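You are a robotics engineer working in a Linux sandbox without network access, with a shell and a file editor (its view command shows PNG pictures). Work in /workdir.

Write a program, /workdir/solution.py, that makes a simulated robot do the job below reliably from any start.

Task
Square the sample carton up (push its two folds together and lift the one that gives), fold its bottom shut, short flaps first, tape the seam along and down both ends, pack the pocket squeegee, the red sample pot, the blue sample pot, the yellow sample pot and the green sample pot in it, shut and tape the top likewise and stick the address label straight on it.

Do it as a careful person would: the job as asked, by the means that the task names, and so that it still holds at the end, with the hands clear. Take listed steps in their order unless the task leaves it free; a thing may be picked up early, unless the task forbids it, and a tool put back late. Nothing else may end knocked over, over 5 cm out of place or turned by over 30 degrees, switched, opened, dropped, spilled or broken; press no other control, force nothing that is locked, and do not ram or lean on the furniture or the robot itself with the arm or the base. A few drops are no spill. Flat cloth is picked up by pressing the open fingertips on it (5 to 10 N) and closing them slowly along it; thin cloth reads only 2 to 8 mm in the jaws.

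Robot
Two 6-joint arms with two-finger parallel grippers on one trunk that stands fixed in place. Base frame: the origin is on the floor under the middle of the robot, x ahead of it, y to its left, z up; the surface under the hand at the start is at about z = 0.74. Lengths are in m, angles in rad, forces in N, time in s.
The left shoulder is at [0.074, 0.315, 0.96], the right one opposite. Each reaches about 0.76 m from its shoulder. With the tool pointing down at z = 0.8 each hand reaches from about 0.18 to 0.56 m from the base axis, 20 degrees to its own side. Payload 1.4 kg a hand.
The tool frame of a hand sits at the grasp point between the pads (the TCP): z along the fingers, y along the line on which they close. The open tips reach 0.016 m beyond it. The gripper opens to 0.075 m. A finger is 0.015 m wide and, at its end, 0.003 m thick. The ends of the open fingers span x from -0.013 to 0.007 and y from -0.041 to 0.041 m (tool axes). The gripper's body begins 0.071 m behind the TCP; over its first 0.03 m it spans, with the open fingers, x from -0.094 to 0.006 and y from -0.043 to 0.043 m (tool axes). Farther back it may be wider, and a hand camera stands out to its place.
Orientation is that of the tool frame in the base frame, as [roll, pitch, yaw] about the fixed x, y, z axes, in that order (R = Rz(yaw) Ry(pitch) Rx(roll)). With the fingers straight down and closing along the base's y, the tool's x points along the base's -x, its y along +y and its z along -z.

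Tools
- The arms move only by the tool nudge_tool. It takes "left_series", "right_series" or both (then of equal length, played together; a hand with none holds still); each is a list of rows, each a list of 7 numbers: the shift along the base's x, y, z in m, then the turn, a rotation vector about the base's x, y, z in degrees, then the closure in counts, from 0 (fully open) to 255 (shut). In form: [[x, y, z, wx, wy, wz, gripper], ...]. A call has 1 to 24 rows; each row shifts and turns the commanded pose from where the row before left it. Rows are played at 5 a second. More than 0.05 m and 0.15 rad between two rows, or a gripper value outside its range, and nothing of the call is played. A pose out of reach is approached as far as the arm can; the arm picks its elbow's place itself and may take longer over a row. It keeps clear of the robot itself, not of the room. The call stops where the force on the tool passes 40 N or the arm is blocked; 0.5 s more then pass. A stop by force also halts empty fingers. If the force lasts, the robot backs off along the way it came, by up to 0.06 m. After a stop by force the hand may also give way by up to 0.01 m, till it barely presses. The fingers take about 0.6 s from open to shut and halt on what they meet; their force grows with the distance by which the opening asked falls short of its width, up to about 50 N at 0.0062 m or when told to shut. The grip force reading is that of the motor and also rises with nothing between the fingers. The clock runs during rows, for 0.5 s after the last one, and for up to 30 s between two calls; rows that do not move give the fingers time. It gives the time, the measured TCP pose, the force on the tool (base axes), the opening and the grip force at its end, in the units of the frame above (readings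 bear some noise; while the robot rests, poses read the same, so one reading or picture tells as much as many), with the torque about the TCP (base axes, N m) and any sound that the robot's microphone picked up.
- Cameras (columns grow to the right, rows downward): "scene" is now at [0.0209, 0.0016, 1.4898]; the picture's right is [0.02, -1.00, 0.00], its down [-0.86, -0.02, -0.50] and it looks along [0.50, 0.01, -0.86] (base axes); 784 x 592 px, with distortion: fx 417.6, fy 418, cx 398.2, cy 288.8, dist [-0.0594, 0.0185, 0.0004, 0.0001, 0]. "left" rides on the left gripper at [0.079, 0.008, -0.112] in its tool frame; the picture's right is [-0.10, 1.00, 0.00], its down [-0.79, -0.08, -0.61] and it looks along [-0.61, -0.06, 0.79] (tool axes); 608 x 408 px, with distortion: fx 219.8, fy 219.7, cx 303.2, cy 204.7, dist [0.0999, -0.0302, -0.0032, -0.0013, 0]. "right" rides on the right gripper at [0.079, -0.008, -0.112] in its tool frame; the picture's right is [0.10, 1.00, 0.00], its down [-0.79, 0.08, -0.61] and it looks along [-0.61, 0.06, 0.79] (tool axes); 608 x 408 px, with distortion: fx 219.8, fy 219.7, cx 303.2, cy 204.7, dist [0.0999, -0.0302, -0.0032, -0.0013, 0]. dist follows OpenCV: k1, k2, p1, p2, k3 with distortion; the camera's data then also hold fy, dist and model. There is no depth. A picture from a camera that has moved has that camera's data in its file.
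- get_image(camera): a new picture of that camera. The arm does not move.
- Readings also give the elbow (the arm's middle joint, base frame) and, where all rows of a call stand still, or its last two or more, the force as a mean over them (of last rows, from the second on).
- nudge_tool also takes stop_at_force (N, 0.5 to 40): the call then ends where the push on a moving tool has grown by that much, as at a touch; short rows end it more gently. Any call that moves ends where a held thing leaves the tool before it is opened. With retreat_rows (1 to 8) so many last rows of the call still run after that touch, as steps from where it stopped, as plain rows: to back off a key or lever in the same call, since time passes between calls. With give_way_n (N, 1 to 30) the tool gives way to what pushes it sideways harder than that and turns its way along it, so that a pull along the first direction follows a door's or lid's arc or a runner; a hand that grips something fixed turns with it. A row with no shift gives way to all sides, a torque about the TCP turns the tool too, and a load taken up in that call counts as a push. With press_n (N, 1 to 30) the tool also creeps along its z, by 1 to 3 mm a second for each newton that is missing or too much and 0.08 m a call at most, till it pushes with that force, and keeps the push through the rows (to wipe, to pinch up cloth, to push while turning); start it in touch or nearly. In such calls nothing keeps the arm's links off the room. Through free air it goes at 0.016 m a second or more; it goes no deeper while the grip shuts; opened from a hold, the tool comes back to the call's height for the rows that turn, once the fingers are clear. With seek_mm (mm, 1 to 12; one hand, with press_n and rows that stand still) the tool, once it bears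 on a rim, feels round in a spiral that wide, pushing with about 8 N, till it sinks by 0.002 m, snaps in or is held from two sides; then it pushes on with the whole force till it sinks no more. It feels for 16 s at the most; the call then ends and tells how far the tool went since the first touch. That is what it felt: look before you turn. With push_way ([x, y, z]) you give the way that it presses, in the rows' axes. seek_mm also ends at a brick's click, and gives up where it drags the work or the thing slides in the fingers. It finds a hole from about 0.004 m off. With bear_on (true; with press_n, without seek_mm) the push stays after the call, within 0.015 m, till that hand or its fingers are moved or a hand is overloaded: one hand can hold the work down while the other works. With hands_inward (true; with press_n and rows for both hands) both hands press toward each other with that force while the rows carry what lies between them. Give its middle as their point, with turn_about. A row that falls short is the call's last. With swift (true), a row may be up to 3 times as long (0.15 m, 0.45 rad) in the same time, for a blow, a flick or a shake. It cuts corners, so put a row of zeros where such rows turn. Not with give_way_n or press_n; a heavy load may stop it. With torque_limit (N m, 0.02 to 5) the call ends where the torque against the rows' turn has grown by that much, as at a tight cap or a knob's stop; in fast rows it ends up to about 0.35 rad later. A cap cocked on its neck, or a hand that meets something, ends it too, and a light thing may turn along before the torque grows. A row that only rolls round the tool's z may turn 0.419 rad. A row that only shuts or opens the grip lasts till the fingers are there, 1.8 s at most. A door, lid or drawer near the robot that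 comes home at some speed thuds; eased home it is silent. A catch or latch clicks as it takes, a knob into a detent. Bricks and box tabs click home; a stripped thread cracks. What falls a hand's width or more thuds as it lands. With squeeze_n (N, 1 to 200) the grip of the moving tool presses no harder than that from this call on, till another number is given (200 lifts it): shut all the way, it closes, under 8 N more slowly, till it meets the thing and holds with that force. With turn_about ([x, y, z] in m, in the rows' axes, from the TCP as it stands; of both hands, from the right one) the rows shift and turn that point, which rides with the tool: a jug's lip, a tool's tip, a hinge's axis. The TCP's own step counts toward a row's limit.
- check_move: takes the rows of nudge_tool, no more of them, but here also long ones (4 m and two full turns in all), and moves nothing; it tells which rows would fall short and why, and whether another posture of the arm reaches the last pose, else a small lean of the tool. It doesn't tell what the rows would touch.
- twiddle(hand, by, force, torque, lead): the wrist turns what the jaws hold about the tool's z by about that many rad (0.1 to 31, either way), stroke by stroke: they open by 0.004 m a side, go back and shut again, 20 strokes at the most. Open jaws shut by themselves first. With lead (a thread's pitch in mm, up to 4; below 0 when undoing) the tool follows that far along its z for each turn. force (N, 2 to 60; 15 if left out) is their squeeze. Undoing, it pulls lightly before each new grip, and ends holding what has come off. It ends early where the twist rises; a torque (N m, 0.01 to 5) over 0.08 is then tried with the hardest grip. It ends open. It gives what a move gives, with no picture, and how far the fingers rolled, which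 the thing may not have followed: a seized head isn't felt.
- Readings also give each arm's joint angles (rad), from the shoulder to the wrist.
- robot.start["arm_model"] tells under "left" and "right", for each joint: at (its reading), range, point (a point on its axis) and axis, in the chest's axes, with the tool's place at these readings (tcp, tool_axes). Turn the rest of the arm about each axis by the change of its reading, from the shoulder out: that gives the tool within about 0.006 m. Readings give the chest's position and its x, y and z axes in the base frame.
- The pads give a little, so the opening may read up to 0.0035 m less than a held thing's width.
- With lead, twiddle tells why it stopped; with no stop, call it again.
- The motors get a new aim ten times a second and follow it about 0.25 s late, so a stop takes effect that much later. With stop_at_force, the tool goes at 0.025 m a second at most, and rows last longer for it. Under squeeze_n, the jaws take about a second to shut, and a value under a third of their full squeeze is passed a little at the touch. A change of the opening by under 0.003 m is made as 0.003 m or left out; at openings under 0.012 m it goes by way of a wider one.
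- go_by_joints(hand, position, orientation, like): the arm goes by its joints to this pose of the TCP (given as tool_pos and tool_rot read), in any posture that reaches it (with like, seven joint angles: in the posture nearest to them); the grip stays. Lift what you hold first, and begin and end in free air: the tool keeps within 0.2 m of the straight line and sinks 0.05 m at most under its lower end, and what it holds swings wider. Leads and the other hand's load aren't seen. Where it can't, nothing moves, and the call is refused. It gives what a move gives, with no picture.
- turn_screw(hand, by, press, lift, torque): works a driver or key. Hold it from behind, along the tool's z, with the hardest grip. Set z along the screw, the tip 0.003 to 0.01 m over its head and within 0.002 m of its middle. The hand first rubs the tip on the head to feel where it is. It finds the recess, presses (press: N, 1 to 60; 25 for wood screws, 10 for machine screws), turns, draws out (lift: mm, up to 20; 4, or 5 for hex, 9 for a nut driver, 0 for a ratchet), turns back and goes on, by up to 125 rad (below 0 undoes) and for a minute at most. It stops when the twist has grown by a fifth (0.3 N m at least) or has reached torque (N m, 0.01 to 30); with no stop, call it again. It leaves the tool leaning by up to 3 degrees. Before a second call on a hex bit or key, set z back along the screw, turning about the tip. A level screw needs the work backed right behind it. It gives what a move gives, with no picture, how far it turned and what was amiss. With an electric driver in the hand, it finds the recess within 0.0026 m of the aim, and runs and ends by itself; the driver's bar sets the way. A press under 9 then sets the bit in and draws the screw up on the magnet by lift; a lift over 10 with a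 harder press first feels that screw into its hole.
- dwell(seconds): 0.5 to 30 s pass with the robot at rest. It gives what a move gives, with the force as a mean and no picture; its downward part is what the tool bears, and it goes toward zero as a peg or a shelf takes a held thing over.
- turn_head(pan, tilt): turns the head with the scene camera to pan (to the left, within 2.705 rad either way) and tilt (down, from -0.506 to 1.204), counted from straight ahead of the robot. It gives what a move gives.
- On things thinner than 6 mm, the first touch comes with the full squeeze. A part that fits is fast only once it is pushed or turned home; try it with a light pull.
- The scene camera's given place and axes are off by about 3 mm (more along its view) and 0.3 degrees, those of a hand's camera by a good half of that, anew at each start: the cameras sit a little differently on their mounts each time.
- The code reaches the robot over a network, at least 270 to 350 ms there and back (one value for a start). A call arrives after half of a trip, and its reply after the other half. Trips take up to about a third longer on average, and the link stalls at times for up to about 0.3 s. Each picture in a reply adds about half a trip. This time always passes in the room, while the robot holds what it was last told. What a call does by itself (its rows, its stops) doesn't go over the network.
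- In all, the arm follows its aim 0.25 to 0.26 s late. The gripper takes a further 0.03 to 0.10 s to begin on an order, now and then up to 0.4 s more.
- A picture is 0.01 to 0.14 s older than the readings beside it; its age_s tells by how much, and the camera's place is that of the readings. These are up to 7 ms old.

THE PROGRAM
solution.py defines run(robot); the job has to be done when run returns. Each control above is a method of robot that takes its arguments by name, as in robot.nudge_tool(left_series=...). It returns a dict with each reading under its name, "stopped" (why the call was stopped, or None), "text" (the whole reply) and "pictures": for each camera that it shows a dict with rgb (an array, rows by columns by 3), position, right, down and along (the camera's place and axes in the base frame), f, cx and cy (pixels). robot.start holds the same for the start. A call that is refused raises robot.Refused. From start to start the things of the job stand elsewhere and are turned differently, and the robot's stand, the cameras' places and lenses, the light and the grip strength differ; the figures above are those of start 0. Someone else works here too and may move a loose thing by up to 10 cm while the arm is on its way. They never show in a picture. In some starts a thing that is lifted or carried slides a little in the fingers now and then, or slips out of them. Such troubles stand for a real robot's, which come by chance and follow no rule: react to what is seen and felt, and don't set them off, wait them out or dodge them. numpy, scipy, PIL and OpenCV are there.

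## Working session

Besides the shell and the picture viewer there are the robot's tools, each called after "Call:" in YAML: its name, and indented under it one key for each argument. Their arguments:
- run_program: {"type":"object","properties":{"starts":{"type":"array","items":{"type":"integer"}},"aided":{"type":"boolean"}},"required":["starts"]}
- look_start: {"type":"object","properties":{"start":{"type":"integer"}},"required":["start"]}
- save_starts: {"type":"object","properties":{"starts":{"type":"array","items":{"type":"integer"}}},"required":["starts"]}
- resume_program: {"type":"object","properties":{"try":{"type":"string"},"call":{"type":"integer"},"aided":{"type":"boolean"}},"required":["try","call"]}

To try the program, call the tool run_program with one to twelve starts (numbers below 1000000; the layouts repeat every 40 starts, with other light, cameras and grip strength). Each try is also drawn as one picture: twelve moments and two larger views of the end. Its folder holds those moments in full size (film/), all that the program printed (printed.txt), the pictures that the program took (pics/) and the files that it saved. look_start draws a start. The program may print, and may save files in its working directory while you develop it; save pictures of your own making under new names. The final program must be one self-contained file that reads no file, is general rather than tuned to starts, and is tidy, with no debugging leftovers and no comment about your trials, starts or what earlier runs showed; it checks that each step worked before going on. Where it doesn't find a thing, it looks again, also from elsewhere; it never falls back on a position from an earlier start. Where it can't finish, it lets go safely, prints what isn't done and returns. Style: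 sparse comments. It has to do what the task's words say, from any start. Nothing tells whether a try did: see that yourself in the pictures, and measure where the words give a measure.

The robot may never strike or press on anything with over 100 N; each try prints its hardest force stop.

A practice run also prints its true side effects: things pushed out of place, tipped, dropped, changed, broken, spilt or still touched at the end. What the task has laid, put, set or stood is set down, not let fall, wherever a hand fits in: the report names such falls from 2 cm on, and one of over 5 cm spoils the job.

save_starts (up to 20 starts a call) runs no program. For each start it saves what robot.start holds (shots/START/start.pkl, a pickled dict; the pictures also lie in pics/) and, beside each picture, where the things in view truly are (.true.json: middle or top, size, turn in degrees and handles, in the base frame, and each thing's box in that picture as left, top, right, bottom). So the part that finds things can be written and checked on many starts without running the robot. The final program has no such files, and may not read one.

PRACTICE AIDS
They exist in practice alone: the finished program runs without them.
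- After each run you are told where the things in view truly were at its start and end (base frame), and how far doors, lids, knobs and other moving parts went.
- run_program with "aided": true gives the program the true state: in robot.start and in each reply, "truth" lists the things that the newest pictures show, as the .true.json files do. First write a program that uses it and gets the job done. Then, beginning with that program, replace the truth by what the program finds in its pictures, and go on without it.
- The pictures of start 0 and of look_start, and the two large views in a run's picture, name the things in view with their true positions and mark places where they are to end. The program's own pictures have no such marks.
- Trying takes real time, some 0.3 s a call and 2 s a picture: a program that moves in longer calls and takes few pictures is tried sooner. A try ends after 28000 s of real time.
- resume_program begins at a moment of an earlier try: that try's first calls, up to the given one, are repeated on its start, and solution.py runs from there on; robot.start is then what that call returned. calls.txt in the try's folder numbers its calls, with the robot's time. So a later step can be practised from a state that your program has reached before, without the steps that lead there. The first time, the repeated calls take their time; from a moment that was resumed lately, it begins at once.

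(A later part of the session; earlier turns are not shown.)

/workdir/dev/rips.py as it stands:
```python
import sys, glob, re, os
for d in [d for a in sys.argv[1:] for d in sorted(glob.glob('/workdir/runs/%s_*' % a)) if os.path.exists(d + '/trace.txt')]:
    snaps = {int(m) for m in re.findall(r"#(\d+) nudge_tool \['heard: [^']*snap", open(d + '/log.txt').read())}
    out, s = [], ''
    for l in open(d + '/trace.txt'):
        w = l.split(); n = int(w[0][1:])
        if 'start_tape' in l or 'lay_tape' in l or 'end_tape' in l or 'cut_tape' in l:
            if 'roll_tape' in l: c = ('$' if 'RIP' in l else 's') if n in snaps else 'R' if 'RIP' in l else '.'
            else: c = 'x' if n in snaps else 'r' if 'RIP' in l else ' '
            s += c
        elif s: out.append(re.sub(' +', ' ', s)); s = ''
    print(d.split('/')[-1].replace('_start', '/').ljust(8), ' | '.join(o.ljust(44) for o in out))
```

```bash
cd /workdir/dev; cat pack.py
```

```text
PINCH = vec(-0.003, 0, 0.008)
FLOOR = 0.008
# The hand's pitch in taking each thing, and its stations along the carton's floor: along, across, turn, roll, pitch.
# The hand just fits between the flaps. The red pot sweeps the squeegee to the left end.
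SLOTS = {'squeegee': (7, [(0.016, 0, 10, 8, 11)]),
         'red': (6, [(0.06, 0, 0, 0, 30), (0.045, 0, 0, 0, 21), (0.03, 0, 0, 0, 12), (0.011, 0, 0, 0, 3), (0.013, 0.034, 0, 16, 4)]),
         'blue': (6, [(0.058, -0.008, 0, 0, 30), (0.045, -0.022, 0, -8, 21), (0.03, -0.036, 0, -17, 13), (0.011, -0.036, 0, -16, 4)]),
         'yellow': (42, [(0.072, 0.004, 0, 0, 44), (0.076, 0.04, 12, 14, 45)]),
         'green': (42, [(0.074, -0.022, -8, -10, 45)])}
GAPE = {'squeegee': 0.068, **dict.fromkeys(POTS, 0.074)}
HANGING_BEADS = np.concatenate([beads((0, y, 0.07), (-0.065, y, 0.035), 0.018, 3) for y in (-0.012, 0.012)])
LABEL_BEADS = np.concatenate([beads((0.02, y, -0.01), (0.075, y, -0.062), 0.012, 4) for y in (-0.03, 0, 0.03)])


def tilted(turn, roll, pitch):
    return rot(Z, turn) @ rot(X, roll) @ rot(Y, -pitch) @ DOWN


def aligned(name, x, turn):
    """The thing's place with the turn that it takes on between jaws of that turn."""
    return vec(x[0], x[1], turn if name in POTS else turn + (x[2] - turn + 90) // 180 * 180)


def packable(name, roll, pitch, *_):
    return abs(pitch - SLOTS[name][0]) <= 11 and abs(roll) <= 8


def gripping(name, x, turn, roll, pitch, aside=0.0):
    """The hand's pose on a thing. The squeegee is packed by its far end, and fetched by its near half."""
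    o, C = standing_at(x)
    R = tilted(turn, roll, pitch)
    if name in POTS:
        return o + 0.037 * Z - R @ PINCH, R
    along = (0.033 if packable(name, roll, pitch) else -0.025 * abs(R[2, 0])) * np.sign(C[:, 0] @ rot(Z, turn)[:, 0])
    return o + C @ vec(along, aside, 0.0155 + 0.03 * abs(R[2, 1]) + 0.004 * abs(R[2, 0])) - R @ PINCH, R


def beads_of(name, x):
    return carried(POT_BEADS if name in POTS else SQUEEGEE_BEADS, *standing_at(x))


class Job(Folder):
    """Packs and labels the carton."""

    def plan_grip(self, name, x):
        """The hand's turn, roll, pitch and sideways shift for a thing, fit for packing if there is room, and that room."""
        room, pitch = self.room.judge('left', width=GAPE[name]), SLOTS[name][0]
        ample = (GAPE[name] - 0.056) / 2

        def worth(d):
            askew = 0.0 if name in POTS else abs(aligned(name, x, d[0])[2] - x[2])
            pose = gripping(name, x, *d)
            margin = min(self.body.margin('left', shifted(pose, ahead * X)) for ahead in (0, 0.008))
            leaning = askew + 2 * abs(d[1]) + (abs(d[2] - pitch) if packable(name, *d[1:]) else 50 + 0.2 * abs(d[2]))
            excess = max(0, askew - 30) + max(0, abs(d[1]) - 15)
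            return min(room(pose), ample) - 0.06 * max(0, 0.25 - margin) - 0.00005 * leaning - 0.0005 * excess
        turns = range(-110, 111, 20) if name in POTS else (x[2] + 90) % 180 - 90 + vec(-180, 0, 180)
        radial = heading(-homeward('left', x))
        kinds = (0, 0, pitch, 0), (0, 0, pitch + 10, 0), (0, 0, 30, 0), (30, 15, 30, 0.012), (-30, -15, 30, 0.012)
        starts = sorted((vec(turn, 0, 0, 0) + kind for turn in turns for kind in kinds), key=lambda d: 1e-6 * abs(d[0] - radial) - worth(d))
        best = max((climb(worth, d, (15, 5, 8, 0.003), 140, ample - 0.0001) for d in starts[:3]), key=worth)
        return best, room(gripping(name, x, *best))

    def check_tray(self):
        x, others = self.things['tray'][1], self.room.solids(['tray'])
        fits = (fit(self.view, TRAY, x, (span, span, 200 * span), others, 2400) for span in (0.005, 0.03, 0.1))
        self.things['tray'] = RIM, next((y for y, share in fits if share > 0.88), x)

    def pick(self, name):
        """Lifts a thing with the left hand. Gives the hand's angles, or nothing if the thing did not come along."""
        body, plans = self.body, []

        def grasp(x):
            angles, room = self.plan_grip(name, x)
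            if room < -0.008:
                raise Trouble(f'the hand has no room at the {called(name)}')
            plans.append(angles)
            return gripping(name, x, *angles)

        def grips_well():
            return (0.044 if name in POTS else 0.027) < body.width('left') < 0.062
        pose = self.hover('left', name, grasp, GAPE[name])
        body.jaws(left=0, rows=7, squeeze_n=14)
        if grips_well():
            x = aligned(name, self.things.pop(name)[1], plans[-1][0])
            self.room.held['left'] = held_by(pose, beads_of(name, x))
            self.in_hand, self.upright = (name, plans[-1]), pose[1].T @ rot(Z, x[2])
            self.rise(0.08 if name in POTS else 0.12, 'left', skip=['tray'])
            if grips_well():
                return plans[-1]
            if self.has_hold():
                body.move(left=pose, step=0.012)
        self.release(GAPE[name])
        self.rise(0.08, 'left', skip=[name])
        return None

    def has_hold(self):
        if self.body.width('left') > 0.012:
            return True
        self.in_hand, self.room.held['left'] = None, NOTHING
        return False

    def release(self, opening):
        self.body.jaws(left=opening)
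        self.in_hand, self.room.held['left'] = None, NOTHING

    def bring_near(self, name, angles):
        """Sets the held thing down where the hand can take it anew for packing."""
        room, load, spots = self.room.judge('left', width=GAPE[name]), self.room.held['left'], []
        blocks, pitch = Blocks(self.room.blocks()), SLOTS[name][0]
        for reach in np.arange(0.28, 0.5, 0.025):
            for turn in range(-50, 61, 6):
                x = vec(*vec(0.06, 0.3) + reach * rot(Z, turn)[:2, 0], turn)
                gaps = blocks.clearance(beads_of(name, x)) - 0.01, 0.3 * (x[0] - self.room.edge - 0.05)
                if min(gaps) > 0:
                    rooms = (room(gripping(name, x, turn, *lean)) for lean in (angles[1:], (0, pitch)))
                    spots.append((min(*gaps, *rooms, 0.015) - 0.00002 * abs(turn) - 0.05 * max(0, 0.26 - x[1]), x))
        if not spots:
            raise Trouble(f'no free place to take the {called(name)} anew')
        x = max(spots, key=lambda spot: spot[0])[1]
        pose = shifted(gripping(name, x, x[2], *angles[1:]), -0.003 * Z)
        ways = self.ways_up({'left': pose}, 0.085)
        self.carry_over(name, ways['left'][-1])
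        if self.has_hold():
            self.descend({'left': ways['left'][1:]})
            self.body.move(left=pose, step=0.008)
            self.things[name] = SHAPES[name], vec(*(pose[0] + pose[1] @ load[:, :3].mean(0))[:2], heading((pose[1] @ self.upright)[:, 0]))
            self.release(GAPE[name])
            self.rise(0.08, 'left', skip=[name])

    def floor_stations(self, name, x):
        o, C = standing_at(x)
        poses = []
        for along, across, *angles in SLOTS[name][1]:
            R = C @ tilted(*angles)
            balls = carried(self.room.held['left'], np.zeros(3), R)
            p = o + C @ vec(along, across, 0) - R @ PINCH
            poses.append((vec(p[0], p[1], TABLE + FLOOR - (balls[:, 2] - balls[:, 3]).min()), R))
        return poses

    def way_out(self, x, pose):
        """Poses that lead up out of the carton: straight past the things in it, then as the flaps leave room."""
        room = self.room.judge('left', ['carton'], 0.062, self.room.held['left'], WELL.blocks(x[:3]))
        return [pose, shifted(pose, 0.025 * Z)] + way_up(room, shifted(pose, 0.05 * Z), 0.14, PINCH, 0.02)

    def carry_over(self, name, pose):
        """Brings the held thing to a pose in the air, with room for the squeegee to hang down."""
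        if name in POTS:
            return self.room.travel(left=pose)
        held = self.room.held['left']
        self.room.held['left'] = np.r_[held, HANGING_BEADS]
        try:
            way = self.ways_up({'left': pose}, 0.055)['left']
            self.room.travel(left=way[-1])
        finally:
            self.room.held['left'] = held
        self.body.move(left=way[-2::-1], step=0.02)

    def lower_in(self, name):
        """Brings the held thing down to the carton's floor. Gives its stations there, or nothing if the way is blocked."""
        body = self.body
        floor = self.floor_stations(name, self.carton)
        way = self.way_out(self.carton, shifted(floor[0], 0.004 * Z))
        self.carry_over(name, way[-1])
        if not self.has_hold() or not self.in_place():
            return None
        body.settle('left')
        for k in (5, 3, 2, 1, 0):
            body.move(left=way[k:][-2::-1] if k == 5 else way[k:k + 1], step=0.012)
            if body.pose('left')[0][2] - way[k][0][2] > 0.011 or not self.has_hold():
                body.relax('left')
                body.move(left=way[k + 1:], step=0.025)
                return None
            if k > 1:
                body.settle('left', tries=1)
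        return floor

    def put_in(self, name):
        body = self.body
        for _ in range(3):
            floor = self.lower_in(name)
            if floor:
                body.move(left=[shifted(pose, 0.003 * Z) for pose in floor] + floor[-1:], step=0.006, turn=0.05, rest=2)
                self.release(0.062)
                body.move(left=self.way_out(self.carton, floor[-1])[1:], step=0.02)
                self.packed.append(name)
            self.park('left')
            self.see_carton()
            if floor or not self.has_hold():
                return bool(floor)
            if self.packing_room(self.carton) < -0.005:
                break
        raise Trouble(f'the {called(name)} does not go into the carton')

    def packing_room(self, x):
        o, C = standing_at(x)
        tightest = ((0.016, 0, 0.012, 11), (0.012, 0, 0.1, 3), (0.013, 0.034, 0.09, 4), (0.013, -0.034, 0.09, 4),
                    (0.08, 0, 0.03, 45))
        poses = [touch(o + C @ vec(s, w, height), C @ tilted(0, 470 * w, pitch)) for s, w, height, pitch in tightest]
        return self.room.spare([{'left': pose} for pose in poses])

    def spread(self):
        """Bends the short flaps outward, so that the hand does not land on their edges."""
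        body, self.loose = self.body, {'short': 16}

        def station(x, angle, moment=0.0):
            return {h: inside_short_flap(h, self.rim(x), angle, moment) for h in SIDE}
        x = self.begin(lambda x: station(x, 14), 0.05, lambda x: self.room.spare([station(x, a) for a in (14, -55)]), (0.39, -0.05, -85))
        body.through([station(x, a, np.interp(-a, (-5, 0, 30, 55), (0, 0.08, 0.2, 0.25))) for a in np.linspace(5, -55, 7)], step=0.012)
        body.wait(6)
        body.through([station(x, a, moment) for a, moment in ((-45, 0.15), (-30, 0.05), (-15, 0), (0, 0))], step=0.012)
        self.expect(short=-25)
        if self.finish(0.05, walls=2, short=12)[[5, 7]].max() > -8:
            raise Trouble('the top flaps do not stay open')

    def pack(self, name):
        self.arrange(self.packing_room, (0.38, -0.025, -76), pressed=False)
        for _ in range(6):
            self.search('left', name, also=[other for other in POTS if other in self.things and other != name])
            self.check_tray()
            angles = self.pick(name)
            if angles is None:
                continue
            if not packable(name, *angles[1:]):
                self.bring_near(name, angles)
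            elif self.put_in(name):
                return self.body.jaws(left=0, rows=1, squeeze_n=200)
        raise Trouble(f'the {called(name)} could not be packed')

    def label_grip(self, x, more=()):
        """The room for the hand at the label's end, and its dip and turn."""
        o, C = standing_at(x)
        room = self.room.judge('right', ['feeder', 'carton'], 0.03, more=[FEEDER.blocks(x)[0], *more])
        options = [(min(0.008, *(room(pinching(o + 0.075 * Z - back * C[:, 1], C[:, 1], dip, turn)) for back in (0.043, 0.088)))
                    - 0.00005 * (abs(dip - 28) + abs(turn - 9)), dip, turn) for dip in (28, 36, 44) for turn in (9, 0, 22, -12)]
        return max(options)

    def label_place(self, x):
        c, u, w = self.top(x)
        return c - 0.029 * w, u

    def labelling_room(self, x):
        middle, u = self.label_place(x)
        o, C = standing_at(self.things['feeder'][1])
        _, dip, turn = self.grip_for_label
        hand = np.concatenate(arm_beads('right', pinching(o + 0.075 * Z - 0.07 * C[:, 1], C[:, 1], dip, turn), 0.03))
        stations = [{'right': laying(middle, -u, 0.075, turn)}, {'right': shifted(laying(middle, -u, 0.008, turn), 0.03 * u)},
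                    {h: on_label(h, middle, u, 0.05, 5) for h in SIDE}]
        return min(self.room.spare(stations, (0.045, 0.045)), Blocks(Carton(270).blocks(x)).clearance(hand) - 0.01)

    def peel(self):
        body = self.body
        for _ in range(3):
            self.search('right', 'feeder')
            x = self.things['feeder'][1]
            (o, C), (_, dip, turn) = standing_at(x), self.label_grip(x, Carton(270).blocks(self.carton))
            along, end = C[:, 1], o + 0.075 * Z - 0.043 * C[:, 1]
            body.jaws(right=0.04, rows=1)
            ways = self.ways_up({'right': pinching(end - 0.03 * along, along, dip, turn)}, 0.08)
            self.room.travel(right=ways['right'][-1])
            if paper_share(body.look('right'), o + 0.075 * Z, 0.04 * along, 0.022 * C[:, 0]) > 0.4:
                break
        self.descend(ways)
        for back in (0, 0.008, 0.016):
            body.move(right=pinching(end - back * along, along, dip, turn), step=0.01)
            body.settle('right')
            body.jaws(right=0)
            if body.width('right') < 0.003:
                break
            body.jaws(right=0.04)
        else:
            body.move(right=ways['right'][0], step=0.01)
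            raise Trouble('the fingers catch the feeder instead of the label')
        self.label_turn, self.room.held['right'] = turn, held_by(pinching(np.zeros(3), X, 25, turn), LABEL_BEADS)
        pull = (0.012, 0.003), (0.03, 0.012), (0.045, 0.04), (0.045, 0.08)
        body.move(right=[pinching(end - back * along + up * Z, along, dip, turn) for back, up in pull], step=0.006)
        body.move(right=pinching(end - 0.045 * along + 0.16 * Z, along, 30, turn), step=0.015)

    def lay_label(self, middle, u):
        self.body.move(right=[laying(middle, -u, height, self.label_turn) for height in (0.062, 0.045, 0.025, 0.008)], step=0.006)

    def leave_label(self, middle, u):
        """Draws the open fingers off the label's end."""
        self.body.jaws(right=0.012)
        turn, self.label_turn, self.room.held['right'] = self.label_turn, None, NOTHING
        self.body.move(right=[shifted(laying(middle, -u, height, turn), back * u) for height, back in ((0.01, 0.03), (0.05, 0.035))], step=0.008)

    def smooth_label(self, middle, u):
        """The left hand holds the label down while the right one lets go; then both stroke it from the middle out."""
        body = self.body
        body.jaws(left=0.045, rows=1)
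        self.room.held['right'] = NOTHING
        self.room.travel(left=on_label('left', middle, u, 0.02, 0, 0.07))
        body.move(left=on_label('left', middle, u, 0.02, 0, 0.015))
        body.settle('left')
        body.follow([{'left': on_label('left', middle, u, 0.02, force)} for force in (2, 5)], limit=4, yielding=['left'], step=0.008)
        self.leave_label(middle, u)
        body.jaws(right=0.045, rows=1)
        body.move(right=[on_label('right', middle, u, 0.03, 0, 0.06), on_label('right', middle, u, 0.012, 0, 0.02)], step=0.025)
        body.settle('right')
        strokes = (0.02, 0.012), (0.025, 0.025), (0.038, 0.038), (0.052, 0.052)
        body.follow([{h: on_label(h, middle, u, along, 5) for h, along in zip(SIDE, both)} for both in strokes], limit=4, yielding=SIDE, step=0.008)
        body.let_up(*SIDE)

    def label(self):
        def over(x):
            middle, u = self.label_place(x)
            return {'right': laying(middle, -u, 0.08, self.label_turn)}
        if self.label_turn is None:
            self.grip_for_label = self.label_grip(self.things['feeder'][1])
            self.arrange(self.labelling_room, (0.41, -0.06, -90))
            if self.labelling_room(self.carton) < -0.03:
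                raise Trouble('the hands have no room for the label')
            self.peel()
        middle, u = self.label_place(self.begin(over, 0.04))
        if paper_share(self.look(), middle - 0.02 * u + 0.04 * Z, 0.02 * (u + Z), 0.02 * cross(Z, u)) < 0.2:
            self.label_turn, self.room.held['right'] = None, NOTHING
            raise Trouble('the label did not come along')
        self.lay_label(middle, u)
        self.smooth_label(middle, u)
        middle, u = self.label_place(self.finish(0.06))
        if paper_share(self.seen[1], middle, 0.045 * u, 0.028 * cross(Z, u)) < 0.8:
            raise Trouble('the label does not lie in its place')

    def lay_down(self):
        if self.in_hand and self.has_hold():
            self.bring_near(*self.in_hand)
        if self.gun_home is not None and self.has_gun():
            self.return_gun()

    def return_label(self):
        if self.label_turn is not None:
            o, C = standing_at(self.things['feeder'][1])
            self.room.travel(right=laying(o + 0.075 * Z, C[:, 1], 0.09, self.label_turn))
            self.lay_label(o + 0.075 * Z, -C[:, 1])
            self.leave_label(o + 0.075 * Z, -C[:, 1])

    def withdraw(self):
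        """Parks the hands; if one cannot get there, the robot is left to find the way."""
        for last_resort, h in product((False, True), SIDE):
            try:
                self.park(h)
            except Halted:
                if last_resort:
                    self.body.anchor(h, PARK[h])

    def let_go(self, for_good):
        """Takes the hands off the work and lays down what they hold."""
        busy = [h for h in SIDE if self.body.pose(h)[0][2] < PARK[h][0][2] - 0.02 or self.body.goal[h][2].any()]
        lift = [lambda: self.body.let_up(*busy), lambda: self.rise(0.08, *busy)]
        unload = [self.lay_down] + [self.return_label] * for_good
        for action in lift * bool(busy) + unload + [self.withdraw, self.lay_down, self.park]:
            try:
                action()
            except (Trouble, self.body.robot.Refused):
                continue

    def attempt(self, step):
        """Does a step, if need be anew from where the things then stand."""
        self.loose = {}
        for tries_left in (3, 2, 1, 0):
            try:
                if tries_left < 3 and self.seen:
                    self.lay_down()
                    self.see_carton(**self.loose)
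                return step()
            except (Trouble, self.body.robot.Refused):
                self.let_go(not tries_left)
                if not tries_left:
                    raise

    def steps(self):
        def closing(end):
            return [(f'fold the short {end} flaps', self.fold_short), (f'fold the long {end} flaps', self.fold_long),
                    (f'tape the {end}', self.tape)]
        return [('look round', self.take_stock),
                ('square the carton', self.square_up),
                ('turn it bottom up', self.turn_bottom_up),
                *closing('bottom'),
                ('stand it upright', self.stand_upright),
                ('open its top', self.spread),
                *[(f'pack the {called(name)}', lambda name=name: self.pack(name)) for name in SLOTS],
                *closing('top'),
                ('stick the label on', self.label),
                ('lay the tape gun as it lay', self.straighten_gun)]


def run(robot):
    job = Job(robot)
    steps = job.steps()
    for i, (_, step) in enumerate(steps):
        try:
            job.attempt(step)
        except (Trouble, robot.Refused) as trouble:
            print(f'Stopped, as {trouble}. Not done:', '; '.join(text for text, _ in steps[i:]))
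            return
```

```bash
cd /workdir/dev; cat arms.py; cat lw.sh; cat tr.sh; cat build.sh
```

```text
class Trouble(Exception):
    """A step that could not be done."""


class Halted(Trouble):
    """A move that the robot cut short."""


def pressing(pose, force=(0, 0, 0), point=None):
    """A pose together with the force that the hand is to exert there at a point."""
    p, R = pose[:2]
    force = np.asarray(force, float)
    return p, R, np.r_[force, cross((p if point is None else point) - p, force)]


def blend(a, b, t):
    return a[0] + t * (b[0] - a[0]), expm(t * logm(b[1] @ a[1].T)) @ a[1], a[2] + t * (b[2] - a[2])


def shifted(pose, d):
    return (pose[0] + d, *pose[1:])


class Calibration:
    """How an arm truly stands: joint zeros, shift and turn of its foot, shift and turn of its camera."""
    SIGMA = np.r_[np.radians([0.6, 0.6, 1.0, 4.0, 3.0, 1.0]), [0.012] * 3, np.radians([0.4, 0.7, 0.3]),
                  [0.0017] * 3, np.radians([0.2] * 3)]

    def __init__(self, hand, x=None):
        self.hand = hand
        self.x = np.zeros(18) if x is None else x
        self.foot = vec(0.06, 0.3 * SIDE[hand], 0.92)
        self.tilt = expm(self.x[9:12])

    def true(self, p, R):
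        p, R = chain(self.hand, ik(self.hand, p, R)[0] + self.x[:6])[:2]
        return self.foot + self.tilt @ (p - self.foot) + self.x[6:9], self.tilt @ R

    def joints(self, p, R):
        q, margin = ik(self.hand, self.foot + self.tilt.T @ (p - self.x[6:9] - self.foot), self.tilt.T @ R)
        q = q - self.x[:6]
        return q, min(np.min(q - Q_MIN), np.min(Q_MAX - q), margin)

    def read(self, p, R):
        return chain(self.hand, self.joints(p, R)[0])[:2]

    def camera(self, reading, place, axes):
        p, R = self.true(*reading)
        to_true = R @ reading[1].T
        return p + to_true @ (place - reading[0]) + R @ self.x[12:15], R @ expm(self.x[15:18]) @ R.T @ to_true @ axes


class Body:
    """The two arms and the cameras, in true coordinates. Forces are made by bending the soft joints."""
    STIFFNESS = vec(80, 80, 70, 10, 11, 10)

    def __init__(self, robot):
        self.robot = robot
        self.last = robot.start
        self.cal = {h: Calibration(h) for h in SIDE}
        self.grip = {h: 0.0 for h in SIDE}
        self.load = {h: (0.0, np.zeros(3)) for h in SIDE}
        self.head, self.heard = np.zeros(6), ''
        self.sent, self.goal, self.trim, self.astray = {}, {}, {}, set()
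        for h in SIDE:
            self.rebase(h, self.reading(h))

    def rebase(self, h, sent):
        self.sent[h], self.goal[h], self.trim[h] = sent, pressing(self.pose(h)), np.zeros(6)

    def anchor(self, h, pose=None):
        """Makes the robot's commanded pose known again, here or at that pose; for a hand in free air."""
        p, R = self.cal[h].read(*pose) if pose else self.reading(h)
        try:
            self.call('go_by_joints', hand=h, position=list(p), orientation=list(Rotation.from_matrix(R).as_euler('xyz')),
                      like=self.last[h + '_joint angles'])
        except self.robot.Refused:
            return
        self.rebase(h, (p, R))
        self.astray.discard(h)

    def call(self, name, **args):
        reply = getattr(self.robot, name)(**args)
        if 'left_tool_pos' in reply:
            self.last = reply
        self.heard += ' '.join(line for line in reply['text'].split('\n') if 'heard' in line)
        return reply

    def reading(self, h):
        return np.array(self.last[h + '_tool_pos']), Rotation.from_euler('xyz', self.last[h + '_tool_rot']).as_matrix()

    def pose(self, h):
        return self.cal[h].true(*self.reading(h))

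    def aim(self, h):
        return self.goal[h][:2]

    def lag(self, h):
        return self.pose(h)[0] - self.aim(h)[0]

    def width(self, h):
        return self.last[h + '_gripper_width']

    def opening(self, h):
        return max(self.width(h) * (self.grip[h] == 255), 0.075 * (1 - self.grip[h] / 255))

    def margin(self, h, pose):
        """How far, in rad, the joints stay from their limits, also when they are bent for a push."""
        q, margin = self.cal[h].joints(*pose[:2])
        if len(pose) > 2 and pose[2].any():
            q = q + self.bend(h, q, pose[2])
            margin = min(margin, np.min(q - Q_MIN) + 0.04, np.min(Q_MAX - q) + 0.04)
        return margin

    def look(self, camera='scene'):
        view = View(self.call('get_image', camera=camera)['pictures'][camera])
        view.name = camera
        view.given = view.p, view.R
        view.hands = {h: (*self.pose(h), self.width(h)) for h in SIDE}
        if camera == 'scene':
            view.p, view.R = view.p + view.R @ self.head[:3], view.R @ expm(self.head[3:])
        else:
            view.reading = self.reading(camera)
            view.p, view.R = self.cal[camera].camera(view.reading, *view.given)
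        return view

    def bend(self, h, q, push):
        p, R, points, axes = chain(h, q)
        weight, centre = self.load[h]
        force, moment = push[:3] + weight * Z, push[3:] + cross(R @ centre, weight * Z)
        return (axes * (np.cross(p - points, force) + moment)).sum(1) / self.STIFFNESS

    def command(self, h, pose):
        """The pose to ask for, so that the arm gets to this one under its load and its push."""
        q = self.cal[h].joints(*pose[:2])[0]
        q = q + self.bend(h, q, pose[2]) + self.trim[h]
        return chain(h, np.clip(q, Q_MIN + vec(0.06, 0.06, 0.27, 0.06, 0.06, 0.06), Q_MAX - 0.06))[:2]

    def move(self, left=None, right=None, step=0.04, turn=0.12, rest=0, **options):
        """Takes each hand through its poses; lists of equal length are played in step."""
        ways = {h: w if isinstance(w, list) else [w] for h, w in (('left', left), ('right', right)) if w is not None}
        legs = max(len(w) for w in ways.values())
        ways = {h: [self.goal[h]] + [s if len(s) > 2 else pressing(s) for s in w + [w[-1]] * (legs - len(w))]
                for h, w in ways.items()}
        stations = {h: [] for h in ways}
        for i in range(legs):
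            n = 1
            for h, w in ways.items():
                (p0, R0), (p1, R1) = (stations[h] or [self.sent[h]])[-1], self.command(h, w[i + 1])
                n = max(n, int(np.ceil(max(np.linalg.norm(p1 - p0) / step, np.linalg.norm(logm(R1 @ R0.T)) / turn) - 0.01)))
            for h, w in ways.items():
                stations[h] += [self.command(h, blend(w[i], w[i + 1], (k + 1) / n)) for k in range(n)]
        for h, w in ways.items():
            stations[h] += [stations[h][-1]] * rest
            self.goal[h] = w[-1]
        self.play(stations, **options)

    def through(self, stations, **options):
        self.move(**{h: [s[h] for s in stations] for h in stations[0]}, **options)

    def wait(self, seconds):
        count = int(np.ceil(seconds / 30))
        for _ in range(count):
            self.call('dwell', seconds=max(0.5, seconds / count))

    def rows(self, h, way):
        """The rows that lead through commanded poses, and the pose after each."""
        rows, poses, (p, R) = [], [], self.sent[h]
        for p1, R1 in way:
            d, w = p1 - p, logm(R1 @ R.T)
            cut = min(1.0, 0.049 / (np.linalg.norm(d) + 1e-9), 0.148 / (np.linalg.norm(w) + 1e-9))
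            rows.append([round(float(v), 6) for v in (*(d * cut), *np.degrees(w * cut), self.grip[h])])
            p, R = p + d * cut, expm(w * cut) @ R
            poses.append((p, R))
        return rows, poses

    def play(self, stations, **options):
        done, lost, total = 0, 0.0, len(next(iter(stations.values())))
        size = int(np.ceil(total / np.ceil(total / 24)))
        while done < total:
            parts = {h: self.rows(h, way[done:done + size]) for h, way in stations.items()}
            reply = self.call('nudge_tool', **{h + '_series': rows for h, (rows, _) in parts.items()}, **options)
            short = re.findall(r'(\w+) hand out of reach.*?\(row (\d+).*?short by ([\d.]+) m and ([\d.]+) rad', reply['text'])
            count = min([size, total - done] + [int(row) for _, row, _, _ in short])
            done += count
            lost += sum(float(shift) + 0.1 * float(turn) + 0.001 for _, _, shift, turn in short)
            self.sent.update({h: poses[count - 1] for h, (_, poses) in parts.items()})
            strayed = list(stations) if reply['stopped'] else [h for h, *_ in short]
            self.astray.update(SIDE if reply['stopped'] else strayed)
            if reply['stopped'] or lost > 0.013:
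                for h in stations:
                    self.rebase(h, self.reading(h) if h in strayed else self.sent[h])
                raise Halted('an arm was stopped' if reply['stopped'] else 'a pose is out of reach')

    def settle(self, *hands, tries=2, within=0.0015):
        """Trims the command until the readings meet the goal; for hands that touch nothing."""
        for _ in range(tries):
            off = {}
            for h in hands:
                (p, R), (p1, R1) = self.aim(h), self.pose(h)
                if np.linalg.norm(p - p1) > within or np.linalg.norm(logm(R @ R1.T)) > 10 * within:
                    error = self.cal[h].joints(p, R)[0] - self.cal[h].joints(p1, R1)[0]
                    self.trim[h] = self.trim[h] + np.clip(error, -0.5 / self.STIFFNESS - 0.01, 0.5 / self.STIFFNESS + 0.01)
                    off[h] = self.goal[h]
            if not off:
                return
            self.move(**off)

    def correct(self, h, limit, yielding):
        """Bends the joints further by what they lag; a yielding hand may lag along its push."""
        (p, R, push), now = self.goal[h], self.pose(h)
        if yielding and np.linalg.norm(push[:3]) > 0.1:
            n = unit(push[:3])
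            lever = np.cross(push[:3], push[3:]) / (push[:3] @ push[:3])
            p = p + n * (n @ (now[0] + now[1] @ R.T @ lever - p - lever))
        q = self.cal[h].joints(p, R)[0]
        trim = self.trim[h] + 0.8 * (q - self.cal[h].joints(*now)[0])
        self.trim[h] = trim * min(1.0, limit / (np.linalg.norm(self.extra(h, trim)) + 1e-9))

    def extra(self, h, trim=None):
        """The force at the TCP that a trim of the joints amounts to."""
        p, _, points, axes = chain(h, self.cal[h].joints(*self.aim(h))[0])
        weight = 1 / np.sqrt(self.STIFFNESS)
        torque = self.STIFFNESS * (self.trim[h] if trim is None else trim)
        return np.linalg.lstsq(np.cross(axes, p - points) * weight[:, None], torque * weight, rcond=None)[0]

    def follow(self, poses, limit=15, yielding=(), **options):
        """Goes through poses (by hand) one at a time and makes up for the lag after each."""
        for pose in poses:
            self.move(**pose, **options)
            for h in pose:
                self.correct(h, limit, h in yielding)

    def relax(self, *hands):
        for h in hands:
            self.trim[h] = np.zeros(6)

    def let_up(self, *hands):
        """Takes the push off the hands where they stand."""
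        self.relax(*hands)
        self.move(**{h: self.pose(h) for h in hands}, step=0.012)

    def jaws(self, rows=4, left=None, right=None, **options):
        """Sets the openings, in m."""
        hands = {h: w for h, w in (('left', left), ('right', right)) if w is not None}
        for h, w in hands.items():
            self.grip[h] = float(np.clip(round(255 * (1 - w / 0.075)), 0, 255))
        self.play({h: [self.sent[h]] * rows for h in hands}, **options)
#!/bin/bash
# lw.sh RUN_start B|T : trace of the last wall
f=/workdir/runs/$1/trace.txt
if [ $2 = B ]; then n=$(awk '/cut_tape/{a=1;l=$1;next} a{print l; exit}' $f); else n=$(grep cut_tape $f | tail -1 | cut -d' ' -f1); fi
n=${n#\#}; echo "== $1 $2"
./tr.sh $1 $((n-${3:-16})) $((n-1)) | sed 's/roll_tape//; s/ w2[0-9]//'
grep -h "snap" /workdir/runs/$1/log.txt | cut -c1-40 | tr '\n' ' '; echo
#!/bin/bash
# tr.sh run_start a b : compact trace
awk -F'[# ]' -v a=$2 -v b=$3 '$2>=a && $2<=b' /workdir/runs/$1/trace.txt | sed 's/nudge_tool play //; s/<[a-z_<]* t=[0-9]*//; s/  */ /g; s/\[ /[/g; s/ w0//g; s/ lag / /g'
#!/bin/bash
# build.sh [run step [stop]] : development build ; build.sh final
cd /workdir/dev; P="kin.py cam.py arms.py see.py find.py room.py poses.py job.py pack.py"
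if [ "$1" = final ]; then cat $P > ../solution.py; python3 wrap.py; else cat $P dbg.py > ../solution.py
[ -n "$2" ] && [ "$1" != - ] && { R=$(basename $(ls -d ../runs/$1* | head -1)); echo "RESUME = '$R', $2" >> ../solution.py; grep -h "^== $2 \|^== end" ../runs/$R/log.txt; }
[ -n "$3" ] && echo "STOP = $3" >> ../solution.py; [ -n "$4" ] && cat $4 >> ../solution.py; fi; python3 -m py_compile ../solution.py
```

```bash
cd /workdir/dev; python3 rips.py 110; ./lw.sh 110_start116 B 18; ./lw.sh 110_start118 B 14; ./lw.sh 110_start119 B 30 | head -22; cat z1.py
```

```text
110/100   . .RRR R..RRR .RRRRRRr .rRR. s.             |  .r.$RR r ...RRR .RRRRRR .rRR.xrs.          
110/109   . .R.R R..RRR .RRRRRR .rR.R s.              |  .r$R.R R..RRR .RRRRRR .rR.Rx s.            
110/116   . .RR. R..RRR .RRRRRR .r.R. .....x          |  .rR$R. R..RRR .RRRRRR .rR.Rx Rs            
110/118   . .RRR R..RRR .RRRRR.r .rR.R s.             |  .r.$RR R..RRR .RRRRRR .rR.Rx s.            
110/119   . .RRR R..RRR .RRRRRR .r.s. . ... .....     |  . .... . .... .                             |  .                                           |  .                                           |  .                                          
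110/125  
110/133   . .RR. R..RRR .RRRRRR .rR.R s.              |  .r.$RR R..RRR .RRRRRR .rR.Rx s.            
110/134   . .RRR R..RRR .RRRRRR .r.R. .....x          |  .r.$RR .R.RRR .RRRRRR .rR.Rx .....x        
110/135   . .RRR r ...RRR .RRRRRR .rRR. s.            |  .r.$RR R..RRR .RRRRRR .rR.Rxrs.            
110/139   . .R.R R..RRR .RRRRRR .rR.R s.              |  .r$R.R R..RRR .RRRRR. .r.RRx s.            
110/142   . .RRR r ...RRR .RRRRR. .r.R. .....x       
110/157   . .RRR r ...RRR .RRRRR. .rR.R s.            |  .r.$RR R..RRR .RRRRRR .rR.Rx s.            
== 110_start116 B
#409 glide | l [430 -27 926] [-2 1 -2] 1d F [0 0 14] | r [303 40 1111] [-3 3 -2] 0d F [0 -2 -4] 
#410 glide | l [430 -27 926] [-2 1 -2] 1d F [-1 0 14] | r [306 39 1114] [-1 1 1] 0d F [-1 0 -4] 
#411 glide | l [430 -27 926] [-2 1 -2] 1d F [0 1 15] | r [307 38 1114] [1 1 1] 0d F [0 0 -4] 
#412 glide | l [430 -27 926] [-2 1 -2] 1d F [-1 0 15] | r [284 68 1069] [-1 4 3] 1d F [0 -1 -3] 
#413 glide | l [430 -27 926] [-2 1 -2] 1d F [0 0 14] | r [286 65 1067] [1 1 1] 0d F [0 -1 -5] 
#414  | l [430 -27 926] [-2 1 -2] 1d F [-1 0 13] | r [287 63 1065] [0 1 0] 0d F [-1 1 -2] 
#415 end_tape | l [428 -28 925] [-4 0 -3] 1d F [6 -2 14] | r [288 63 1062] [2 -1 1] 0d F [-3 5 -3] RIP
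#416  | l [429 -27 925] [-3 1 -3] 1d F [1 -1 14] | r [288 63 1054] [2 -1 1] 0d F [-3 5 -2] 
#417  | l [429 -27 925] [-3 1 -3] 1d F [0 -1 14] | r [286 62 1041] [0 -2 0] 1d F [-3 5 -2] RIP
#418  | l [429 -27 925] [-3 1 -3] 1d F [0 -1 14] | r [286 62 1030] [0 -2 1] 0d F [-4 5 -2] 
#419 end_tape | l [429 -27 925] [-3 1 -3] 1d F [0 -2 15] | r [287 62 1018] [1 -2 1] 0d F [-4 5 -3] 
#420 end_tape | l [431 -28 925] [-1 0 -3] 1d F [2 0 15] | r [287 59 1013] [1 -5 -4] 1d F [-2 2 -4] 
#421  | l [431 -28 925] [-1 0 -3] 1d F [1 0 15] | r [296 49 1021] [1 -4 -6] 2d F [-2 6 -4] 
#422  | l [431 -28 925] [-1 0 -3] 1d F [1 -1 13] | r [306 38 1041] [2 -3 6] 1d F [-4 5 -6] 
#423  | l [431 -28 925] [-1 0 -3] 1d F [1 0 13] | r [315 28 1051] [2 -1 9] 2d F [-3 3 0] 
#424  | l [431 -28 925] [-1 0 -3] 1d F [0 0 13] | r [322 21 1057] [1 2 10] 2d F [-3 6 1] 
#425  | l [431 -28 925] [-1 0 -3] 1d F [1 -1 13] | r [327 14 1061] [-2 5 10] 2d F [-4 5 0] 
#426 cut_tape | l [431 -28 925] [-1 0 -3] 1d F [2 0 14] | r [336 1 1173] [-2 5 -1] 0d F [-2 -4 -9] 
  #426 nudge_tool ['heard: snap']   #802 nudge_tool ['heard: snap, rip']   #839 nudge_tool ['heard: snap, rip']   #842 nudge_tool ['heard: snap'] 
== 110_start118 B
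#373  | l [435 -27 929] [0 0 1] 0d F [1 -1 15] | r [334 7 1115] [0 0 2] 0d F [1 1 5] 
#374 glide | l [435 -27 929] [0 0 1] 0d F [2 0 15] | r [307 38 1110] [-2 -1 -3] 1d F [-1 0 -2] RIP
#375 glide | l [434 -28 929] [0 0 1] 0d F [1 0 14] | r [308 39 1113] [-1 1 0] 0d F [-1 -1 -5] 
#376 glide | l [434 -28 929] [0 0 1] 0d F [1 -1 15] | r [287 65 1067] [-1 0 0] 1d F [0 -2 -3] 
#377  | l [435 -28 929] [0 0 1] 0d F [1 -1 14] | r [290 62 1066] [0 -1 1] 0d F [0 4 -1] 
#378 end_tape | l [434 -26 928] [-1 1 0] 0d F [2 -2 16] | r [291 62 1062] [3 -3 1] 1d F [-3 4 -4] RIP
#379  | l [434 -26 928] [-1 1 0] 0d F [1 -1 14] | r [291 62 1055] [3 -3 2] 0d F [-3 3 -3] RIP
#380  | l [434 -26 928] [-1 1 0] 0d F [0 -2 15] | r [291 61 1041] [2 -3 0] 0d F [-2 4 -2] 
#381  | l [434 -26 928] [-1 1 0] 0d F [1 -1 14] | r [291 61 1029] [2 -4 0] 0d F [-5 5 0] RIP
#382 end_tape | l [434 -26 928] [-1 1 0] 0d F [0 -2 14] | r [291 60 1016] [2 -4 0] 0d F [-4 4 -2] 
#383 end_tape | l [435 -26 929] [0 1 1] 1d F [3 -2 14] | r [291 61 1013] [2 -3 -3] 0d F [-2 4 -4] 
#384  | l [434 -27 929] [0 1 0] 1d F [1 -2 14] | r [299 52 1022] [1 -1 -4] 1d F [-1 7 -4] 
#385  | l [434 -27 929] [0 1 0] 1d F [2 -2 14] | r [306 41 1039] [0 -1 4] 1d F [-4 9 -2] 
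#386 cut_tape | l [434 -27 929] [0 1 0] 1d F [2 -1 15] | r [340 0 1172] [-1 3 -3] 1d F [-2 0 -7] 
  #384 nudge_tool ['heard: snap']   #782 nudge_tool ['heard: snap, rip']   #818 nudge_tool ['heard: snap, rip']   #820 nudge_tool ['heard: snap'] 
== 110_start119 B
#354  | l [423 -25 921] [-4 1 -7] 2d F [4 -3 14] | r [358 -37 1125] [0 -1 6] 1d F [3 0 7] RIP
#355  | l [423 -25 921] [-5 1 -7] 2d F [2 -1 13] | r [338 -13 1123] [-1 0 7] 0d F [0 -3 3] RIP
#356  | l [423 -25 921] [-5 1 -7] 2d F [2 -2 14] | r [324 3 1120] [0 0 6] 0d F [0 -5 1] RIP
#357 glide | l [423 -25 921] [-5 1 -7] 2d F [2 -1 13] | r [297 33 1111] [-2 -1 -2] 1d F [2 0 -2] 
#358 glide | l [423 -25 921] [-5 1 -7] 2d F [3 -1 14] | r [299 34 1112] [0 0 -1] 0d F [-1 -5 -8] 
#359 glide | l [423 -25 921] [-5 1 -7] 2d F [3 -1 13] | r [275 60 1069] [-1 1 2] 1d F [0 -4 -3] 
#360 glide | l [423 -25 921] [-5 1 -7] 2d F [1 0 12] | r [276 59 1068] [0 0 1] 0d F [0 0 -3] 
#361  | l [423 -25 921] [-5 1 -7] 2d F [2 -2 13] | r [278 56 1064] [0 -1 -1] 0d F [-2 5 -3] 
#362 end_tape | l [425 -24 922] [-2 3 -6] 1d F [4 -3 13] | r [284 43 1055] [7 -16 -7] 6d F [-3 -3 -5] RIP
#363  | l [425 -24 922] [-2 3 -6] 1d F [2 -3 13] | r [284 41 1047] [7 -18 -6] 7d F [-4 -2 -3] 
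#364  | l [427 -23 922] [0 4 -6] 1d F [2 -2 13] | r [292 34 1038] [15 -25 -3] 6d F [-3 3 -1] 
#365  | l [427 -23 922] [0 4 -6] 1d F [4 -1 13] | r [292 32 1025] [15 -27 -4] 6d F [-5 -1 -3] 
#366 end_tape | l [428 -22 922] [1 4 -6] 0d F [2 0 13] | r [287 45 1025] [10 -14 -3] 1d F [1 -6 -3] 
#367 glide | l [428 -22 922] [0 4 -6] 0d F [3 -1 14] | r [275 61 1064] [-2 2 -3] 1d F [-1 -1 -6] 
#368 glide | l [428 -22 922] [0 4 -6] 0d F [3 -1 13] | r [275 61 1069] [-1 2 2] 1d F [0 -2 -6] 
#369 glide | l [428 -22 922] [0 4 -6] 0d F [2 0 13] | r [278 58 1066] [2 -2 -1] 0d F [-1 0 -6] 
#370  | l [428 -22 922] [0 4 -6] 0d F [2 0 12] | r [285 46 1063] [6 -11 -2] 4d F [1 3 -3] 
#371 end_tape | l [427 -22 922] [0 5 -6] 0d F [4 -2 13] | r [295 26 1053] [19 -33 -9] 7d F [-2 3 -4] 
#372  | l [427 -21 922] [0 5 -6] 0d F [3 -2 13] | r [296 23 1046] [19 -36 -7] 8d F [-4 3 -3] 
#373  | l [427 -22 922] [0 5 -6] 0d F [7 -1 13] | r [297 22 1032] [20 -37 -8] 9d F [-4 1 -1] 
#374  | l [427 -21 922] [-1 5 -6] 0d F [4 -1 15] | r [297 21 1019] [20 -38 -10] 10d F [-3 6 -2] 
import sys, glob, pickle, os
sys.path.insert(0, '/workdir'); os.chdir('/tmp')
from solution import *
class Fake:
    Refused = RuntimeError
    start = pickle.load(open(sorted(glob.glob('/workdir/shots/*/start.pkl'))[0], 'rb'))
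for f in sorted(glob.glob('/workdir/runs/09[89]*/state_6.pkl') + glob.glob('/workdir/runs/09[89]*/state_16.pkl')):
    job = Job(Fake()); b = job.body
    d, cal, _, _, more, things, room = pickle.load(open(f, 'rb'))
    b.__dict__.update(d); job.__dict__.update(more); room.setdefault('poster', [f for f in room.get('fixed', []) if f[0][0] > .3]); job.room.__dict__.update(room)
    b.cal = {h: Calibration(h, x) for h, x in cal.items()}
    job.things.update({k: (SHAPES[k] if r is None else Carton(r), x) for k, (r, x) in things.items()})
    b.pose = b.aim; top = job.top(job.carton); out = []
    for h in SIDE:
        for turn in (35, 10, 55):
            room = job.room.judge(h, width=0.06, apart=True)
            poses = [facing_end(h, top, turn, *angles) for angles in product(range(0, 360, 20), (-30, 0, 30))]
            k = int(np.argmax([min(room(p), 0.035) + 0.002 * np.vdot(p[1], PARK[h][1]) for p in poses]))
            out.append('%3d%s:%3.0f/%2.0f' % (k // 3 * 20, '-0+'[k % 3], room(poses[k]) * 1000, 1000 * job.room.route(h, poses[k])[1] if room(poses[k]) > .015 else 0))
    print(f.split('start')[1][:12].ljust(12), ' '.join(out))
```

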